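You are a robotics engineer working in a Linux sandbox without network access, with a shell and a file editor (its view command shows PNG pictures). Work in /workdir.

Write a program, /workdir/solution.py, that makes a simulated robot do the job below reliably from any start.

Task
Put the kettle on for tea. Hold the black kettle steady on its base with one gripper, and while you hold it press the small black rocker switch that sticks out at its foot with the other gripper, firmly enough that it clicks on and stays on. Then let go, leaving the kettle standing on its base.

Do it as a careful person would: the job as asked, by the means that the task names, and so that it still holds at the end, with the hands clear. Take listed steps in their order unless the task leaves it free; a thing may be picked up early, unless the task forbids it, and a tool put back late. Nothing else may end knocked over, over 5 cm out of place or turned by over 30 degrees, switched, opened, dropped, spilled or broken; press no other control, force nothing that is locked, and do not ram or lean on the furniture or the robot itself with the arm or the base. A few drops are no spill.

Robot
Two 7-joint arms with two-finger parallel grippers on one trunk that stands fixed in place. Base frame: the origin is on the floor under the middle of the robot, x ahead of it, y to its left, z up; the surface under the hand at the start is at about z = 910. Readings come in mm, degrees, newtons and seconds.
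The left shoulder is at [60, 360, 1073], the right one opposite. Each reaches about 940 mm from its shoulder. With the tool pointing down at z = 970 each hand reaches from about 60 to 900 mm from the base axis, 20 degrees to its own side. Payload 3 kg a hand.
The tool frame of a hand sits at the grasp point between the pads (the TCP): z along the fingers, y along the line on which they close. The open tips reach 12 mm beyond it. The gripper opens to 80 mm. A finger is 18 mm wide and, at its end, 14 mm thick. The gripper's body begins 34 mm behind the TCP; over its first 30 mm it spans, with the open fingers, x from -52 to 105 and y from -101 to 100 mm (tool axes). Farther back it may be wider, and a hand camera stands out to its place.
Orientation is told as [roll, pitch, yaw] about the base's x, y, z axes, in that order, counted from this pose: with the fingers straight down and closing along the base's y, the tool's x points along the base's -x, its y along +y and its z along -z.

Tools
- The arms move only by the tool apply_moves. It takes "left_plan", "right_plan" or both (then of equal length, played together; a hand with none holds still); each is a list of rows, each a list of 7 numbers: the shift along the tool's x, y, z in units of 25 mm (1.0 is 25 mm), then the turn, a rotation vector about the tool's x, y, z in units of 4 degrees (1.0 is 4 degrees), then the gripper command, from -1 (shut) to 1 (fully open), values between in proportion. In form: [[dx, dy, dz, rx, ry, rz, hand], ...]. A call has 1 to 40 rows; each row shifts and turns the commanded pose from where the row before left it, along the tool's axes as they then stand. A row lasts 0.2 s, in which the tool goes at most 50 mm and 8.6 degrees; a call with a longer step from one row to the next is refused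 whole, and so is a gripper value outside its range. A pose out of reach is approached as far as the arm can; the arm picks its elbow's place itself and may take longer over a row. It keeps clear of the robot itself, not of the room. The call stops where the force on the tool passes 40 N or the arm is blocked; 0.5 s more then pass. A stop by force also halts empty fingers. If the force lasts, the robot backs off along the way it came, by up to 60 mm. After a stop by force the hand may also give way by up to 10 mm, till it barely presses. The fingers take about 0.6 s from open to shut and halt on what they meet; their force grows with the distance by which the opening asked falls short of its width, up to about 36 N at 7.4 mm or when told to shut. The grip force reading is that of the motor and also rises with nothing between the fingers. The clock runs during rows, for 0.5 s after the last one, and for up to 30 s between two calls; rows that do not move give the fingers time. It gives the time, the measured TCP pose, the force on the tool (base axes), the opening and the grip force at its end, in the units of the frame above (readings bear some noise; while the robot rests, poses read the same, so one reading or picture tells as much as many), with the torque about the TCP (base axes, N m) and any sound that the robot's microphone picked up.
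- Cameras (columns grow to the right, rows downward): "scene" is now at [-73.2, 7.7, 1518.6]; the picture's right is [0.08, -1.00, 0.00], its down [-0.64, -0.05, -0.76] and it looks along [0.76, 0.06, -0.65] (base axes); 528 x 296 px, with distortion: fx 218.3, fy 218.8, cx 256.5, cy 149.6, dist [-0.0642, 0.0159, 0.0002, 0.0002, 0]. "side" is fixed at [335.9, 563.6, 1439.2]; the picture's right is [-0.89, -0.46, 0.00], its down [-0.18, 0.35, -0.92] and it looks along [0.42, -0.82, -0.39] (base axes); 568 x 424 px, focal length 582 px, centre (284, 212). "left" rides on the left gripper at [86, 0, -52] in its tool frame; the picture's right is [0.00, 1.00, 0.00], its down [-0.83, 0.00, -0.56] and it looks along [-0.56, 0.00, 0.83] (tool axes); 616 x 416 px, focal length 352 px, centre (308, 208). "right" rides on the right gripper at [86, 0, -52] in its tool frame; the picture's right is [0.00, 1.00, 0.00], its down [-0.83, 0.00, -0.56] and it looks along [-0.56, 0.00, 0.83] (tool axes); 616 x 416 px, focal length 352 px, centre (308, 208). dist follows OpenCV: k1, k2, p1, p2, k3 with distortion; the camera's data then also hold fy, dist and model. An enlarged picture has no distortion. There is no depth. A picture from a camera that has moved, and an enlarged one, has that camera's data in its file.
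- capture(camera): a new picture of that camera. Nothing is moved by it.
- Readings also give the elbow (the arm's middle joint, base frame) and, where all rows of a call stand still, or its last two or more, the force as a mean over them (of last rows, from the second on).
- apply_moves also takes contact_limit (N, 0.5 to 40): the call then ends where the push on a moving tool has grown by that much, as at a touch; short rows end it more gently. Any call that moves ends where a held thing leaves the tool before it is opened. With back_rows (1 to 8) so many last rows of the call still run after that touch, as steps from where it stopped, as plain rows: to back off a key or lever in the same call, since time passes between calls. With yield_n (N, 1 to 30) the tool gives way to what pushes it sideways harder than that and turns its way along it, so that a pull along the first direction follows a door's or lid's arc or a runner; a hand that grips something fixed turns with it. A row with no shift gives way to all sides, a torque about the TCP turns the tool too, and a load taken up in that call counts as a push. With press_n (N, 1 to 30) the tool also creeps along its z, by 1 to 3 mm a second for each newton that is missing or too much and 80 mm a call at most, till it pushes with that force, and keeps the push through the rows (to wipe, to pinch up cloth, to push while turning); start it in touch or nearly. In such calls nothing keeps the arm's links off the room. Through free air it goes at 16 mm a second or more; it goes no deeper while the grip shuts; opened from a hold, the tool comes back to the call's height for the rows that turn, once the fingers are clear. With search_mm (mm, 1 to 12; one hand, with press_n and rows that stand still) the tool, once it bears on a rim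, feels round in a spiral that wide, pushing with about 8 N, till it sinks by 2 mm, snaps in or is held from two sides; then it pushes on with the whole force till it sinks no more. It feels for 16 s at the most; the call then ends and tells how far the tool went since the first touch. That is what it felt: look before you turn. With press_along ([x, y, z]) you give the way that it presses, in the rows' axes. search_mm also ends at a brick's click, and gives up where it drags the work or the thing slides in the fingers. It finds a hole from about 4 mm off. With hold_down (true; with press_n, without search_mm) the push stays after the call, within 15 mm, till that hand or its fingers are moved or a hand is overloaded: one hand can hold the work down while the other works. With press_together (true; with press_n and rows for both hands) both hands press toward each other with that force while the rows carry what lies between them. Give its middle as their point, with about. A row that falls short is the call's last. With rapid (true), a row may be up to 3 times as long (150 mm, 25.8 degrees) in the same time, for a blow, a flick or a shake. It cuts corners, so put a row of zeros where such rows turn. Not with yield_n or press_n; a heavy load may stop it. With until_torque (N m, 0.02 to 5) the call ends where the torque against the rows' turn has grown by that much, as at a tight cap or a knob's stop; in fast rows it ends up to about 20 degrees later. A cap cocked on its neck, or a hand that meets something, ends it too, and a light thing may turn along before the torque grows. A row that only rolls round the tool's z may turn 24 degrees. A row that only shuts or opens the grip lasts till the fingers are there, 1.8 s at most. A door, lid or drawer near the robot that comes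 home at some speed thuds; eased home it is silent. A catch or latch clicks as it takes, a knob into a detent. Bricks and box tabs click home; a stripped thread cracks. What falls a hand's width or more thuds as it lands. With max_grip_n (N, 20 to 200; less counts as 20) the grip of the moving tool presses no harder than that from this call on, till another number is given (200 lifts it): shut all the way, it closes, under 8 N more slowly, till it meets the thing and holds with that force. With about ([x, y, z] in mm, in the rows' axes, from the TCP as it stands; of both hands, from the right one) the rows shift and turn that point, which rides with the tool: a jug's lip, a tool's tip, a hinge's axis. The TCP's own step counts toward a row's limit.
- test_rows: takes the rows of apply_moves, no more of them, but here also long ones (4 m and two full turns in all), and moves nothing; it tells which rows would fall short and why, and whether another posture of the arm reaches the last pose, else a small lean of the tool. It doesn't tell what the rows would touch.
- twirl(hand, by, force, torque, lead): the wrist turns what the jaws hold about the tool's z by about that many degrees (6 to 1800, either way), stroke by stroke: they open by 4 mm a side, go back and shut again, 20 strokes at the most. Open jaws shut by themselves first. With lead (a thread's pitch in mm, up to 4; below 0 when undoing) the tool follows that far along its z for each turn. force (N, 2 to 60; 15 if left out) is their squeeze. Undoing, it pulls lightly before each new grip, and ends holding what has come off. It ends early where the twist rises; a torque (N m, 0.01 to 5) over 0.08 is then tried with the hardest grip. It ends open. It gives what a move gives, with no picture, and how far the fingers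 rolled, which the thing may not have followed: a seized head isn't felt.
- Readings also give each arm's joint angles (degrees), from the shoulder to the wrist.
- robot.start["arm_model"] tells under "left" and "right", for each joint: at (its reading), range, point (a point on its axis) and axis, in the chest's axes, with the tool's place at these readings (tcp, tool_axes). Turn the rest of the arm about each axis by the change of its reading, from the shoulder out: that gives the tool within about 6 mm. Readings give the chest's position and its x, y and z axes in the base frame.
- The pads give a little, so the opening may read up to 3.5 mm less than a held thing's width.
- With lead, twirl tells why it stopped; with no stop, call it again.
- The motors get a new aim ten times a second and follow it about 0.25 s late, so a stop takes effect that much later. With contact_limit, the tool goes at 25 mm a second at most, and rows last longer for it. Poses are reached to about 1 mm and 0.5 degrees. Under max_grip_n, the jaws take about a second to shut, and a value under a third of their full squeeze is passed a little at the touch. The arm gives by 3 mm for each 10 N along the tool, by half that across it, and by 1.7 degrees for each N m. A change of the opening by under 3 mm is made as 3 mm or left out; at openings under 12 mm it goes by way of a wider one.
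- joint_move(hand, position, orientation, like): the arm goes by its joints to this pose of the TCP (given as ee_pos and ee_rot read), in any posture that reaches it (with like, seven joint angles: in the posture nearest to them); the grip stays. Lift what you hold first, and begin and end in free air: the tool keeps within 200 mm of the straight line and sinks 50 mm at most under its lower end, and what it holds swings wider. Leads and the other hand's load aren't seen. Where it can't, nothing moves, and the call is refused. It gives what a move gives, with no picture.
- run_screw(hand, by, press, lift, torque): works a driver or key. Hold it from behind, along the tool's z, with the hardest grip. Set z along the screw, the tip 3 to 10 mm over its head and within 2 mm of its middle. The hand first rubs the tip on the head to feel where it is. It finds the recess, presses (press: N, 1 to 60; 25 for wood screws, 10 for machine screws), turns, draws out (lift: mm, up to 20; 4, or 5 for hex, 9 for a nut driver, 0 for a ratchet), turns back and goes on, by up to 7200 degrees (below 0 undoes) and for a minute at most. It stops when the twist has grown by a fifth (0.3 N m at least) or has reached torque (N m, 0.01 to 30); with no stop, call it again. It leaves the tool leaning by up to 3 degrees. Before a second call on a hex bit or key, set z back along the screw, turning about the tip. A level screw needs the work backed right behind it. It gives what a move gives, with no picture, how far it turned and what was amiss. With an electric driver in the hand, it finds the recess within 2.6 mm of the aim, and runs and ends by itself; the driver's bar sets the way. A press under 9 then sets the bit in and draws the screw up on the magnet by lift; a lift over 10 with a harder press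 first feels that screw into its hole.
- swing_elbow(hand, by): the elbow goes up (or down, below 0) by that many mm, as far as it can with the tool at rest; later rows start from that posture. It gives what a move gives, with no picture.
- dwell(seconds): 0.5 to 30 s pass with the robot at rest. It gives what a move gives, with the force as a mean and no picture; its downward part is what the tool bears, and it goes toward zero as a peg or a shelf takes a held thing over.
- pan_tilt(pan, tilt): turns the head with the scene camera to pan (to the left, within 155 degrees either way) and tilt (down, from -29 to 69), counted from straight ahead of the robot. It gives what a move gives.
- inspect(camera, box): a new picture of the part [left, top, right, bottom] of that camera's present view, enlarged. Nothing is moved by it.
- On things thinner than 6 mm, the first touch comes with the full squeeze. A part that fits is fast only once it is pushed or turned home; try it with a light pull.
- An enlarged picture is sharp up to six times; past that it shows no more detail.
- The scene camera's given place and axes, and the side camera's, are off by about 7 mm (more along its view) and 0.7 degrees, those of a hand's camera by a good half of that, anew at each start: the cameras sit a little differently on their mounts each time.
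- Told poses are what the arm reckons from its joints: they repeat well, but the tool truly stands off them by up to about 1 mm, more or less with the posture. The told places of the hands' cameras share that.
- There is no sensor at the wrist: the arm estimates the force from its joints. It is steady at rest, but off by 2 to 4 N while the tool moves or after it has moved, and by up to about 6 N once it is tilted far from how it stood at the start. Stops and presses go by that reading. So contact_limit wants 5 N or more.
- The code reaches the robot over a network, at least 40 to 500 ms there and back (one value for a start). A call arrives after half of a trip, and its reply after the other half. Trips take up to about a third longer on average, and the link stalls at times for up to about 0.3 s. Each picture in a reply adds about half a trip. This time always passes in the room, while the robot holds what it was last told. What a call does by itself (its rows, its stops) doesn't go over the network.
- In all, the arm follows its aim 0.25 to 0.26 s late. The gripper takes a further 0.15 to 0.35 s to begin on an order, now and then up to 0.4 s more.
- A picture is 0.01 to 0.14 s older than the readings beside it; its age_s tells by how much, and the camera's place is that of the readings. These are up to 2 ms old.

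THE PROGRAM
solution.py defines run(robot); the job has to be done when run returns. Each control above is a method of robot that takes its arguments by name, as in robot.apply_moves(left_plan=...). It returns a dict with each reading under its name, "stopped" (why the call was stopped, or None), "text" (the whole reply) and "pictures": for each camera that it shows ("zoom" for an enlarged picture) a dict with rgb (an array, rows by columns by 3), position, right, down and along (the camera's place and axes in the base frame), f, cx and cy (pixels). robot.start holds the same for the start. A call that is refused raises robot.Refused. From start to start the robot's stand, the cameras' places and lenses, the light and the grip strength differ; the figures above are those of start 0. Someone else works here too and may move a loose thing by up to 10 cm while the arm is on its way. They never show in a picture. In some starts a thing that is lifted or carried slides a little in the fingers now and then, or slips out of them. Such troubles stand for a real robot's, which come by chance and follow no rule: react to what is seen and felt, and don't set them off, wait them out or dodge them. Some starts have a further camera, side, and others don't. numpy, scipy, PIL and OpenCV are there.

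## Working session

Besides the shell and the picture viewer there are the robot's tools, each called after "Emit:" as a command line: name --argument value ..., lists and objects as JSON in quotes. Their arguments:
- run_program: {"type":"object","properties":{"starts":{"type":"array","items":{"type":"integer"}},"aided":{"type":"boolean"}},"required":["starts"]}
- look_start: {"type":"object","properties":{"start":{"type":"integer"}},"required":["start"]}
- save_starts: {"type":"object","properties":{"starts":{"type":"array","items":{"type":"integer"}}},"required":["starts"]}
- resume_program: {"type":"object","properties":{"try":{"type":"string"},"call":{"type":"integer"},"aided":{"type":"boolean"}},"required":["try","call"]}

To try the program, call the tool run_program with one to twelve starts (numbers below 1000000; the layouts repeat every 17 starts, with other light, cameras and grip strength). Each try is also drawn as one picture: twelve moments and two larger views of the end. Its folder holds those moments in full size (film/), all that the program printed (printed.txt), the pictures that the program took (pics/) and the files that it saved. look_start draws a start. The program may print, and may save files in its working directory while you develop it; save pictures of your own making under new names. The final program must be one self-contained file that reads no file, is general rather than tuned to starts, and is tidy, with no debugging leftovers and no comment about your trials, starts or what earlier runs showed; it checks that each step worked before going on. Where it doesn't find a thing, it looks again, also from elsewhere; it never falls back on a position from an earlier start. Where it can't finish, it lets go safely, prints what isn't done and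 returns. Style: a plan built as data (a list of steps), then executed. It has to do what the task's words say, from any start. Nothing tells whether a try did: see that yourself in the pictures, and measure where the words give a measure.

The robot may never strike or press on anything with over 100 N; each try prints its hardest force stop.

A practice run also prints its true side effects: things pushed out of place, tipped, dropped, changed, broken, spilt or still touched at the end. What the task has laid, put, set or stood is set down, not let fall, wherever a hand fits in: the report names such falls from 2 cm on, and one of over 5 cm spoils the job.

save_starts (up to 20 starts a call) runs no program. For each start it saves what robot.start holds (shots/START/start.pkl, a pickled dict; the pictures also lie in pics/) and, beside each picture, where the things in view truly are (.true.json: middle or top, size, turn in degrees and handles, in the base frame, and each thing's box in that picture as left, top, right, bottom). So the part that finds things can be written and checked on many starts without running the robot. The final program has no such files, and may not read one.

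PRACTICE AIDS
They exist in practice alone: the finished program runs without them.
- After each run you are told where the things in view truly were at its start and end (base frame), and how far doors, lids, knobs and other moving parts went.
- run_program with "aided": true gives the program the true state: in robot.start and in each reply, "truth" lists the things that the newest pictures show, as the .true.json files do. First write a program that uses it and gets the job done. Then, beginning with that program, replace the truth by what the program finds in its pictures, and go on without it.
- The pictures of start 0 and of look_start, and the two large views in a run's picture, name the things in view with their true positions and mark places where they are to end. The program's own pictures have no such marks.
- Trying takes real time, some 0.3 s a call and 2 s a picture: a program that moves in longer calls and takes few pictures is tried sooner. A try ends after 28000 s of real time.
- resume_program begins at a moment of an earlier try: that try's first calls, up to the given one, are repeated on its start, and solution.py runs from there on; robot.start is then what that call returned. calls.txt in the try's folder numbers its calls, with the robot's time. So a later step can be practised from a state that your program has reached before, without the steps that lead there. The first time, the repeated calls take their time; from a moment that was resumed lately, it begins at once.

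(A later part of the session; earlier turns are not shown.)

Emit:
run_program --starts '[120,137,222,345,816,4242,31337,65000,123456,654321]'

```text
start 120: the program ran to its end; ended at 72 s after 40 calls; force stops 0; side effects: none; picture: runs/016_start120/film.png
truly, at the start (base frame, mm): kettle middle [925.0, 76.0, 1024.0], turned -90.0 degrees; kettle switch middle [828.0, 52.0, 948.0], turned to 0.0 degrees (shut 0.0, open 14.0); dirty mug middle [610.0, 260.0, 957.0], turned -60.0 degrees; dish cloth middle [617.0, -123.0, 911.0], its own corners [[548.0, -20.0, 913.0], [542.0, -217.0, 911.0], [680.0, -224.0, 911.0], [687.0, -27.0, 911.0]], 100% lying open; folded tea towel middle [615.0, -350.0, 918.0], turned -90.0 degrees; dirty dinner plate middle [685.0, 460.0, 922.0], turned -90.0 degrees; dish rack middle [860.0, -270.0, 973.0], turned -90.0 degrees; dirty side plate middle [760.0, 220.0, 920.0], turned -90.0 degrees; dirty spoon middle [655.0, 20.0, 919.0], turned -5.0 degrees; dirty fork middle [655.0, 80.0, 921.0], turned -15.0 degrees; kettle lid middle [926.0, 104.0, 1125.0], turned to -0.0 degrees (shut 0.0, open 82.0)
truly, at the end (base frame, mm): kettle middle [925.0, 77.0, 1024.0], turned -90.0 degrees; kettle switch middle [830.0, 54.0, 939.0], turned to 14.0 degrees (shut 0.0, open 14.0); kettle lid middle [926.0, 105.0, 1125.0], turned to -0.0 degrees (shut 0.0, open 82.0); dirty mug middle [610.0, 260.0, 957.0], turned -60.0 degrees; dish rack middle [860.0, -270.0, 973.0], turned -90.0 degrees; dirty spoon middle [655.0, 20.0, 919.0], turned -5.0 degrees; dish cloth middle [617.0, -123.0, 911.0], its own corners [[548.0, -20.0, 913.0], [542.0, -217.0, 911.0], [680.0, -224.0, 911.0], [687.0, -27.0, 911.0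]], 100% lying open; dirty fork middle [655.0, 80.0, 921.0], turned -15.0 degrees; dirty dinner plate middle [685.0, 460.0, 922.0], turned -90.0 degrees; folded tea towel middle [615.0, -350.0, 918.0], turned -90.0 degrees; kettle base middle [925.0, 108.0, 921.0], turned -90.0 degrees; dirty side plate middle [760.0, 220.0, 920.0], turned -90.0 degrees
truly, parts that move: kettle switch turns from 0 (shut) to 14 (open) degrees: 0 at the start, 0 to 14 on the way, 14 at the end; kettle lid turns from 0 (shut) to 82 (open) degrees: -0 at the start, -0 to -0 on the way, -0 at the end
The kettle is on and stands on its base.

start 137: the program ran to its end; ended at 69 s after 39 calls; force stops 0; side effects: none; picture: runs/016_start137/film.png
truly, at the start (base frame, mm): kettle middle [925.0, 76.0, 1024.0], turned -90.0 degrees; kettle switch middle [828.0, 52.0, 948.0], turned to 0.0 degrees (shut 0.0, open 14.0); dirty mug middle [610.0, 260.0, 957.0], turned -60.0 degrees; dish cloth middle [617.0, -123.0, 911.0], its own corners [[548.0, -20.0, 913.0], [542.0, -217.0, 911.0], [680.0, -224.0, 911.0], [687.0, -27.0, 911.0]], 100% lying open; folded tea towel middle [615.0, -350.0, 918.0], turned -90.0 degrees; dirty dinner plate middle [685.0, 460.0, 922.0], turned -90.0 degrees; dirty side plate middle [760.0, 220.0, 920.0], turned -90.0 degrees; dirty spoon middle [655.0, 20.0, 919.0], turned -5.0 degrees; kettle lid middle [926.0, 104.0, 1125.0], turned to -0.0 degrees (shut 0.0, open 82.0); dirty fork middle [655.0, 80.0, 921.0], turned -15.0 degrees
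truly, at the end (base frame, mm): kettle middle [925.0, 77.0, 1024.0], turned -90.0 degrees; kettle switch middle [830.0, 54.0, 939.0], turned to 14.0 degrees (shut 0.0, open 14.0); kettle lid middle [926.0, 105.0, 1125.0], turned to -0.0 degrees (shut 0.0, open 82.0); dirty mug middle [610.0, 260.0, 957.0], turned -60.0 degrees; dish rack middle [860.0, -270.0, 973.0], turned -90.0 degrees; dish cloth middle [617.0, -123.0, 911.0], its own corners [[548.0, -20.0, 913.0], [542.0, -217.0, 911.0], [680.0, -224.0, 911.0], [687.0, -27.0, 911.0]], 100% lying open; dirty spoon middle [655.0, 20.0, 919.0], turned -5.0 degrees; dirty fork middle [655.0, 80.0, 921.0], turned -15.0 degrees; dirty dinner plate middle [685.0, 460.0, 922.0], turned -90.0 degrees; folded tea towel middle [615.0, -350.0, 918.0], turned -90.0 degrees; kettle base middle [925.0, 108.0, 921.0], turned -90.0 degrees; dirty side plate middle [760.0, 220.0, 920.0], turned -90.0 degrees
truly, parts that move: kettle switch turns from 0 (shut) to 14 (open) degrees: 0 at the start, 0 to 14 on the way, 14 at the end; kettle lid turns from 0 (shut) to 82 (open) degrees: -0 at the start, -0 to -0 on the way, -0 at the end
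The kettle is on and stands on its base.

start 222: the program ran to its end; ended at 85 s after 39 calls; force stops 0; side effects: none; picture: runs/016_start222/film.png
truly, at the start (base frame, mm): kettle middle [925.0, 76.0, 1024.0], turned -90.0 degrees; kettle switch middle [828.0, 52.0, 948.0], turned to 0.0 degrees (shut 0.0, open 14.0); dirty mug middle [610.0, 260.0, 957.0], turned -60.0 degrees; dirty dinner plate middle [685.0, 460.0, 922.0], turned -90.0 degrees; dish cloth middle [617.0, -123.0, 911.0], its own corners [[548.0, -20.0, 913.0], [542.0, -217.0, 911.0], [680.0, -224.0, 911.0], [687.0, -27.0, 911.0]], 100% lying open; dirty side plate middle [760.0, 220.0, 920.0], turned -90.0 degrees; folded tea towel middle [615.0, -350.0, 918.0], turned -90.0 degrees; dirty fork middle [655.0, 80.0, 921.0], turned -15.0 degrees; kettle lid middle [926.0, 104.0, 1125.0], turned to -0.0 degrees (shut 0.0, open 82.0); dirty spoon middle [655.0, 20.0, 919.0], turned -5.0 degrees; dirty mug middle [900.0, 420.0, 957.0], turned -130.0 degrees
truly, at the end (base frame, mm): kettle middle [925.0, 77.0, 1024.0], turned -90.0 degrees; kettle switch middle [830.0, 53.0, 939.0], turned to 14.0 degrees (shut 0.0, open 14.0); kettle lid middle [926.0, 105.0, 1125.0], turned to -0.0 degrees (shut 0.0, open 82.0); dirty mug middle [610.0, 260.0, 957.0], turned -60.0 degrees; dish rack middle [860.0, -270.0, 973.0], turned -90.0 degrees; dish cloth middle [617.0, -123.0, 911.0], its own corners [[548.0, -20.0, 913.0], [542.0, -217.0, 911.0], [680.0, -224.0, 911.0], [687.0, -27.0, 911.0]], 100% lying open; dirty spoon middle [655.0, 20.0, 919.0], turned -5.0 degrees; dirty fork middle [655.0, 80.0, 921.0], turned -15.0 degrees; dirty dinner plate middle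 [685.0, 460.0, 922.0], turned -90.0 degrees; folded tea towel middle [615.0, -350.0, 918.0], turned -90.0 degrees; kettle base middle [925.0, 108.0, 921.0], turned -90.0 degrees; dirty side plate middle [760.0, 220.0, 920.0], turned -90.0 degrees
truly, parts that move: kettle switch turns from 0 (shut) to 14 (open) degrees: 0 at the start, 0 to 14 on the way, 14 at the end; kettle lid turns from 0 (shut) to 82 (open) degrees: -0 at the start, -0 to -0 on the way, -0 at the end
The kettle is on and stands on its base.

start 345: the program ran to its end; ended at 72 s after 39 calls; force stops 0; side effects: none; picture: runs/016_start345/film.png
truly, at the start (base frame, mm): kettle middle [875.0, 26.0, 1024.0], turned -90.0 degrees; kettle switch middle [778.0, 2.0, 948.0], turned to 0.0 degrees (shut 0.0, open 14.0); dirty mug middle [560.0, 210.0, 957.0], turned -60.0 degrees; dirty dinner plate middle [635.0, 410.0, 922.0], turned -90.0 degrees; dirty side plate middle [710.0, 170.0, 920.0], turned -90.0 degrees; kettle lid middle [876.0, 54.0, 1125.0], turned to -0.0 degrees (shut 0.0, open 82.0); dirty mug middle [850.0, 370.0, 957.0], turned -130.0 degrees; dish cloth middle [567.0, -173.0, 911.0], its own corners [[498.0, -70.0, 913.0], [492.0, -267.0, 911.0], [630.0, -274.0, 911.0], [637.0, -77.0, 911.0]], 100% lying open; kettle base plug middle [988.0, 230.0, 1075.0], turned -90.0 degrees; folded tea towel middle [565.0, -400.0, 918.0], turned -90.0 degrees; dirty cereal bowl middle [770.0, 550.0, 944.0], turned -90.0 degrees; dirty spoon middle [605.0, -30.0, 919.0], turned -5.0 degrees; dish rack middle [810.0, -320.0, 973.0], turned -90.0 degrees; dirty fork middle [605.0, 30.0, 921.0], turned -15.0 degrees
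truly, at the end (base frame, mm): kettle middle [875.0, 27.0, 1024.0], turned -90.0 degrees; kettle switch middle [779.0, 4.0, 939.0], turned to 14.0 degrees (shut 0.0, open 14.0); kettle lid middle [876.0, 55.0, 1125.0], turned to -0.0 degrees (shut 0.0, open 82.0); dirty mug middle [560.0, 210.0, 957.0], turned -60.0 degrees; dish rack middle [810.0, -320.0, 973.0], turned -90.0 degrees; dirty spoon middle [605.0, -30.0, 919.0], turned -5.0 degrees; dish cloth middle [567.0, -173.0, 911.0], its own corners [[498.0, -70.0, 913.0], [492.0, -267.0, 911.0], [630.0, -274.0, 911.0], [637.0, -77.0, 911.0]], 100% lying open; dirty dinner plate middle [635.0, 410.0, 922.0], turned -90.0 degrees; dirty fork middle [605.0, 30.0, 921.0], turned -15.0 degrees; kettle base middle [875.0, 58.0, 921.0], turned -90.0 degrees; folded tea towel middle [565.0, -400.0, 918.0], turned -90.0 degrees; dirty side plate middle [710.0, 170.0, 920.0], turned -90.0 degrees; dish brush middle [545.0, 690.0, 930.0], turned -84.0 degrees
truly, parts that move: kettle switch turns from 0 (shut) to 14 (open) degrees: 0 at the start, 0 to 14 on the way, 14 at the end; kettle lid turns from 0 (shut) to 82 (open) degrees: -0 at the start, -0 to -0 on the way, -0 at the end
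The kettle is on and stands on its base.

start 816: the program ran to its end; ended at 68 s after 39 calls; force stops 0; side effects: none; picture: runs/016_start816/film.png
truly, at the start (base frame, mm): kettle middle [875.0, -23.0, 1024.0], turned -90.0 degrees; kettle switch middle [778.0, -47.0, 948.0], turned to 0.0 degrees (shut 0.0, open 14.0); dish cloth middle [568.0, -223.0, 911.0], its own corners [[498.0, -120.0, 913.0], [492.0, -316.0, 911.0], [630.0, -324.0, 911.0], [637.0, -127.0, 911.0]], 100% lying open; dirty mug middle [560.0, 160.0, 957.0], turned -60.0 degrees; folded tea towel middle [565.0, -450.0, 918.0], turned -90.0 degrees; dirty spoon middle [605.0, -80.0, 919.0], turned -5.0 degrees; dirty fork middle [605.0, -20.0, 921.0], turned -15.0 degrees; dish rack middle [810.0, -370.0, 973.0], turned -90.0 degrees
truly, at the end (base frame, mm): kettle middle [875.0, -23.0, 1024.0], turned -90.0 degrees; kettle switch middle [780.0, -47.0, 939.0], turned to 14.0 degrees (shut 0.0, open 14.0); kettle lid middle [876.0, 5.0, 1125.0], turned to -0.0 degrees (shut 0.0, open 82.0); dish rack middle [810.0, -370.0, 973.0], turned -90.0 degrees; dirty mug middle [560.0, 160.0, 957.0], turned -60.0 degrees; dirty dinner plate middle [635.0, 360.0, 922.0], turned -90.0 degrees; dish cloth middle [568.0, -223.0, 911.0], its own corners [[498.0, -120.0, 913.0], [492.0, -316.0, 911.0], [630.0, -324.0, 911.0], [637.0, -127.0, 911.0]], 100% lying open; dirty spoon middle [605.0, -80.0, 919.0], turned -5.0 degrees; dirty fork middle [605.0, -20.0, 921.0], turned -15.0 degrees; folded tea towel middle [565.0, -450.0, 918.0], turned -90.0 degrees; kettle base middle [875.0, 8.0, 921.0], turned -90.0 degrees; dish brush middle [545.0, 640.0, 930.0],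 turned -84.0 degrees; dirty side plate middle [710.0, 120.0, 920.0], turned -90.0 degrees; scouring pad middle [645.0, 585.0, 915.0]
truly, parts that move: kettle switch turns from 0 (shut) to 14 (open) degrees: 0 at the start, 0 to 14 on the way, 14 at the end; kettle lid turns from 0 (shut) to 82 (open) degrees: -0 at the start, -0 to -0 on the way, -0 at the end
The kettle is on and stands on its base.

start 4242: the program ran to its end; ended at 79 s after 43 calls; force stops 0; side effects: none; picture: runs/016_start4242/film.png
truly, at the start (base frame, mm): kettle middle [875.0, 27.0, 1024.0], turned -90.0 degrees; kettle switch middle [778.0, 3.0, 948.0], turned to 0.0 degrees (shut 0.0, open 14.0); dish cloth middle [568.0, -173.0, 911.0], its own corners [[498.0, -70.0, 913.0], [492.0, -266.0, 911.0], [630.0, -274.0, 911.0], [637.0, -77.0, 911.0]], 100% lying open; dirty mug middle [560.0, 210.0, 957.0], turned -60.0 degrees; dirty spoon middle [605.0, -30.0, 919.0], turned -5.0 degrees; dirty fork middle [605.0, 30.0, 921.0], turned -15.0 degrees; folded tea towel middle [565.0, -400.0, 918.0], turned -90.0 degrees
truly, at the end (base frame, mm): kettle middle [875.0, 27.0, 1024.0], turned -90.0 degrees; kettle switch middle [780.0, 3.0, 939.0], turned to 14.0 degrees (shut 0.0, open 14.0); dirty mug middle [560.0, 210.0, 957.0], turned -60.0 degrees; kettle lid middle [876.0, 55.0, 1125.0], turned to -0.0 degrees (shut 0.0, open 82.0); dish rack middle [810.0, -320.0, 973.0], turned -90.0 degrees; dish cloth middle [568.0, -173.0, 911.0], its own corners [[498.0, -70.0, 913.0], [492.0, -266.0, 911.0], [630.0, -274.0, 911.0], [637.0, -77.0, 911.0]], 100% lying open; dirty spoon middle [605.0, -30.0, 919.0], turned -5.0 degrees; dirty dinner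 plate middle [635.0, 410.0, 922.0], turned -90.0 degrees; dirty fork middle [605.0, 30.0, 921.0], turned -15.0 degrees; folded tea towel middle [565.0, -400.0, 918.0], turned -90.0 degrees; kettle base middle [875.0, 58.0, 921.0], turned -90.0 degrees; dirty side plate middle [710.0, 170.0, 920.0], turned -90.0 degrees; dish brush middle [545.0, 690.0, 930.0], turned -84.0 degrees
truly, parts that move: kettle switch turns from 0 (shut) to 14 (open) degrees: 0 at the start, 0 to 14 on the way, 14 at the end; kettle lid turns from 0 (shut) to 82 (open) degrees: -0 at the start, -0 to -0 on the way, -0 at the end
The kettle is on and stands on its base.

start 31337: the program ran to its end; ended at 77 s after 39 calls; force stops 0; side effects: none; picture: runs/016_start31337/film.png
truly, at the start (base frame, mm): kettle middle [875.0, -24.0, 1024.0], turned -90.0 degrees; kettle switch middle [778.0, -48.0, 948.0], turned to 0.0 degrees (shut 0.0, open 14.0); dirty mug middle [560.0, 160.0, 957.0], turned -60.0 degrees; dirty dinner plate middle [635.0, 360.0, 922.0], turned -90.0 degrees; dirty side plate middle [710.0, 120.0, 920.0], turned -90.0 degrees; kettle lid middle [876.0, 4.0, 1125.0], turned to -0.0 degrees (shut 0.0, open 82.0); folded tea towel middle [565.0, -450.0, 918.0], turned -90.0 degrees; dish cloth middle [567.0, -223.0, 911.0], its own corners [[498.0, -120.0, 913.0], [492.0, -317.0, 911.0], [630.0, -324.0, 911.0], [637.0, -127.0, 911.0]], 100% lying open; dirty mug middle [850.0, 320.0, 957.0], turned -130.0 degrees; kettle base plug middle [988.0, 180.0, 1075.0], turned -90.0 degrees; dish rack middle [810.0, -370.0, 973.0], turned -90.0 degrees; dirty fork middle [605.0, -20.0, 921.0], turned -15.0 degrees; dirty cereal bowl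 middle [770.0, 500.0, 944.0], turned -90.0 degrees
truly, at the end (base frame, mm): kettle middle [875.0, -22.0, 1024.0], turned -91.0 degrees; kettle switch middle [779.0, -44.0, 939.0], turned to 14.0 degrees (shut 0.0, open 14.0); kettle lid middle [876.0, 6.0, 1125.0], turned to -0.0 degrees (shut 0.0, open 82.0); dish rack middle [810.0, -370.0, 973.0], turned -90.0 degrees; dirty mug middle [560.0, 160.0, 957.0], turned -60.0 degrees; dirty dinner plate middle [635.0, 360.0, 922.0], turned -90.0 degrees; dirty spoon middle [605.0, -80.0, 919.0], turned -5.0 degrees; dish cloth middle [567.0, -223.0, 911.0], its own corners [[498.0, -120.0, 913.0], [492.0, -317.0, 911.0], [630.0, -324.0, 911.0], [637.0, -127.0, 911.0]], 100% lying open; dirty fork middle [605.0, -20.0, 921.0], turned -15.0 degrees; folded tea towel middle [565.0, -450.0, 918.0], turned -90.0 degrees; kettle base middle [875.0, 8.0, 921.0], turned -90.0 degrees; dish brush middle [545.0, 640.0, 930.0], turned -84.0 degrees; dirty side plate middle [710.0, 120.0, 920.0], turned -90.0 degrees; scouring pad middle [645.0, 585.0, 915.0]
truly, parts that move: kettle switch turns from 0 (shut) to 14 (open) degrees: 0 at the start, 0 to 14 on the way, 14 at the end; kettle lid turns from 0 (shut) to 82 (open) degrees: -0 at the start, -0 to -0 on the way, -0 at the end
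The kettle is on and stands on its base.

start 65000: the program ran to its end; ended at 69 s after 39 calls; force stops 0; side effects: none; picture: runs/016_start65000/film.png
truly, at the start (base frame, mm): kettle middle [875.0, 26.0, 1024.0], turned -90.0 degrees; kettle switch middle [778.0, 2.0, 948.0], turned to 0.0 degrees (shut 0.0, open 14.0); dirty mug middle [560.0, 210.0, 957.0], turned -60.0 degrees; dish cloth middle [567.0, -173.0, 911.0], its own corners [[498.0, -70.0, 913.0], [492.0, -267.0, 911.0], [630.0, -274.0, 911.0], [637.0, -77.0, 911.0]], 100% lying open; folded tea towel middle [565.0, -400.0, 918.0], turned -90.0 degrees; dirty dinner plate middle [635.0, 410.0, 922.0], turned -90.0 degrees; kettle lid middle [876.0, 54.0, 1125.0], turned to -0.0 degrees (shut 0.0, open 82.0); dirty side plate middle [710.0, 170.0, 920.0], turned -90.0 degrees; dish rack middle [810.0, -320.0, 973.0], turned -90.0 degrees; dirty spoon middle [605.0, -30.0, 919.0], turned -5.0 degrees; dirty mug middle [850.0, 370.0, 957.0], turned -130.0 degrees; kettle base plug middle [988.0, 230.0, 1075.0], turned -90.0 degrees; dirty fork middle [605.0, 30.0, 921.0], turned -15.0 degrees
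truly, at the end (base frame, mm): kettle middle [875.0, 26.0, 1024.0], turned -90.0 degrees; kettle switch middle [780.0, 3.0, 939.0], turned to 14.0 degrees (shut 0.0, open 14.0); dirty mug middle [560.0, 210.0, 957.0], turned -60.0 degrees; kettle lid middle [876.0, 54.0, 1125.0], turned to -0.0 degrees (shut 0.0, open 82.0); dish rack middle [810.0, -320.0, 973.0], turned -90.0 degrees; dirty spoon middle [605.0, -30.0, 919.0], turned -5.0 degrees; dish cloth middle [567.0, -173.0, 911.0], its own corners [[498.0, -70.0, 913.0], [492.0, -267.0, 911.0], [630.0, -274.0, 911.0], [637.0, -77.0, 911.0]], 100% lying open; dirty dinner plate middle [635.0, 410.0, 922.0], turned -90.0 degrees; dirty fork middle [605.0, 30.0, 921.0], turned -15.0 degrees; folded tea towel middle [565.0, -400.0, 918.0], turned -90.0 degrees; kettle base middle [875.0, 58.0, 921.0], turned -90.0 degrees; dirty side plate middle [710.0, 170.0, 920.0], turned -90.0 degrees; dish brush middle [545.0, 690.0, 930.0], turned -84.0 degrees
truly, parts that move: kettle switch turns from 0 (shut) to 14 (open) degrees: 0 at the start, 0 to 14 on the way, 14 at the end; kettle lid turns from 0 (shut) to 82 (open) degrees: -0 at the start, -0 to -0 on the way, -0 at the end
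The kettle is on and stands on its base.

start 123456: the program ran to its end; ended at 70 s after 39 calls; force stops 0; side effects: none; picture: runs/016_start123456/film.png
truly, at the start (base frame, mm): kettle middle [875.0, 26.0, 1024.0], turned -90.0 degrees; kettle switch middle [778.0, 2.0, 948.0], turned to 0.0 degrees (shut 0.0, open 14.0); dish cloth middle [567.0, -173.0, 911.0], its own corners [[498.0, -70.0, 913.0], [492.0, -267.0, 911.0], [630.0, -274.0, 911.0], [637.0, -77.0, 911.0]], 100% lying open; dirty mug middle [560.0, 210.0, 957.0], turned -60.0 degrees; folded tea towel middle [565.0, -400.0, 918.0], turned -90.0 degrees; dirty spoon middle [605.0, -30.0, 919.0], turned -5.0 degrees; dish rack middle [810.0, -320.0, 973.0], turned -90.0 degrees; dirty fork middle [605.0, 30.0, 921.0], turned -15.0 degrees; dirty side plate middle [710.0, 170.0, 920.0], turned -90.0 degrees; dirty dinner plate middle [635.0, 410.0, 922.0], turned -90.0 degrees; kettle lid middle [876.0, 54.0, 1125.0], turned to -0.0 degrees (shut 0.0, open 82.0)
truly, at the end (base frame, mm): kettle middle [875.0, 26.0, 1024.0], turned -90.0 degrees; kettle switch middle [780.0, 3.0, 939.0], turned to 14.0 degrees (shut 0.0, open 14.0); kettle lid middle [876.0, 54.0, 1125.0], turned to -0.0 degrees (shut 0.0, open 82.0); dirty mug middle [560.0, 210.0, 957.0], turned -60.0 degrees; dish rack middle [810.0, -320.0, 973.0], turned -90.0 degrees; dirty spoon middle [605.0, -30.0, 919.0], turned -5.0 degrees; dish cloth middle [567.0, -173.0, 911.0], its own corners [[498.0, -70.0, 913.0], [492.0, -267.0, 911.0], [630.0, -274.0, 911.0], [637.0, -77.0, 911.0]], 100% lying open; dirty dinner plate middle [635.0, 410.0, 922.0], turned -90.0 degrees; dirty fork middle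 [605.0, 30.0, 921.0], turned -15.0 degrees; folded tea towel middle [565.0, -400.0, 918.0], turned -90.0 degrees; kettle base middle [875.0, 58.0, 921.0], turned -90.0 degrees; dirty side plate middle [710.0, 170.0, 920.0], turned -90.0 degrees; dish brush middle [545.0, 690.0, 930.0], turned -84.0 degrees
truly, parts that move: kettle switch turns from 0 (shut) to 14 (open) degrees: 0 at the start, 0 to 14 on the way, 14 at the end; kettle lid turns from 0 (shut) to 82 (open) degrees: -0 at the start, -0 to -0 on the way, -0 at the end
The kettle is on and stands on its base.

start 654321: the program ran to its end; ended at 73 s after 39 calls; force stops 0; side effects: none; picture: runs/016_start654321/film.png
truly, at the start (base frame, mm): kettle middle [875.0, 26.0, 1024.0], turned -90.0 degrees; kettle switch middle [778.0, 2.0, 948.0], turned to 0.0 degrees (shut 0.0, open 14.0); dish cloth middle [567.0, -173.0, 911.0], its own corners [[498.0, -70.0, 913.0], [492.0, -267.0, 911.0], [630.0, -274.0, 911.0], [637.0, -77.0, 911.0]], 100% lying open; dirty mug middle [560.0, 210.0, 957.0], turned -60.0 degrees; folded tea towel middle [565.0, -400.0, 918.0], turned -90.0 degrees; kettle lid middle [876.0, 54.0, 1125.0], turned to -0.0 degrees (shut 0.0, open 82.0); dirty spoon middle [605.0, -30.0, 919.0], turned -5.0 degrees; dish rack middle [810.0, -320.0, 973.0], turned -90.0 degrees; dirty side plate middle [710.0, 170.0, 920.0], turned -90.0 degrees; dirty dinner plate middle [635.0, 410.0, 922.0], turned -90.0 degrees; dirty fork middle [605.0, 30.0, 921.0], turned -15.0 degrees
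truly, at the end (base frame, mm): kettle middle [875.0, 27.0, 1024.0], turned -90.0 degrees; kettle switch middle [779.0, 4.0, 939.0], turned to 14.0 degrees (shut 0.0, open 14.0); dirty mug middle [560.0, 210.0, 957.0], turned -60.0 degrees; kettle lid middle [876.0, 55.0, 1125.0], turned to -0.0 degrees (shut 0.0, open 82.0); dish rack middle [810.0, -320.0, 973.0], turned -90.0 degrees; dish cloth middle [567.0, -173.0, 911.0], its own corners [[498.0, -70.0, 913.0], [492.0, -267.0, 911.0], [630.0, -274.0, 911.0], [637.0, -77.0, 911.0]], 100% lying open; dirty spoon middle [605.0, -30.0, 919.0], turned -5.0 degrees; dirty dinner plate middle [635.0, 410.0, 922.0], turned -90.0 degrees; dirty fork middle [605.0, 30.0, 921.0], turned -15.0 degrees; folded tea towel middle [565.0, -400.0, 918.0], turned -90.0 degrees; kettle base middle [875.0, 58.0, 921.0], turned -90.0 degrees; dirty side plate middle [710.0, 170.0, 920.0], turned -90.0 degrees; dish brush middle [545.0, 690.0, 930.0], turned -84.0 degrees
truly, parts that move: kettle switch turns from 0 (shut) to 14 (open) degrees: 0 at the start, 0 to 14 on the way, 14 at the end; kettle lid turns from 0 (shut) to 82 (open) degrees: -0 at the start, -0 to -0 on the way, -0 at the end
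The kettle is on and stands on its base.
```

```bash
cd /workdir && md5sum solution.py final.py && python -m py_compile solution.py && wc -l solution.py && grep -nE "open\(|pickle|truth|imwrite|\.save\(" solution.py; sed -n 1,30p solution.py
```

```text
0d93cf86080de6fa63ba3b54fba23142  solution.py
0d93cf86080de6fa63ba3b54fba23142  final.py
580 solution.py
"""Puts the kettle on: the right hand holds it by its handle, the left presses its switch.

The kettle is found by laying its outline on the pictures, first of the head camera
and then, closely, of the left hand's camera. All hand poses are given relative to it.
Lengths are in mm and angles in degrees.
"""
from collections import namedtuple

import cv2
import numpy as np
from scipy.ndimage import map_coordinates
from scipy.optimize import least_squares
from scipy.spatial.transform import Rotation

Pose = namedtuple("Pose", "position axes")      # axes: the tool's x, y and z as columns
Kettle = namedtuple("Kettle", "x y yaw")        # its axis, and the way that its handle points
Step = namedtuple("Step", "name action on_setback")
START_OVER, TRY_AGAIN = "start over", "try again"

UP = np.array([0.0, 0.0, 1.0])
FINGERS_DOWN = np.diag([-1.0, 1.0, -1.0])
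COUNTER_Z = 910.0

# The shape of the kettle on its base. Radii count from its axis, heights from the
# counter and angles from the handle, anticlockwise as seen from above.
BODY_RADIUS, BODY_TAPER = 81.6, -0.101
HANDLE_LINE = np.array([[82.0, 194.5], [95.9, 195.3], [109.1, 190.7], [119.1, 179.6],
                        [122.7, 160.0], [123.9, 140.0], [125.0, 120.0], [126.2, 100.0],
                        [125.5, 79.9], [117.8, 67.0], [104.9, 59.7], [92.6, 56.1]])
HANDLE_RADIUS = 11.0
```

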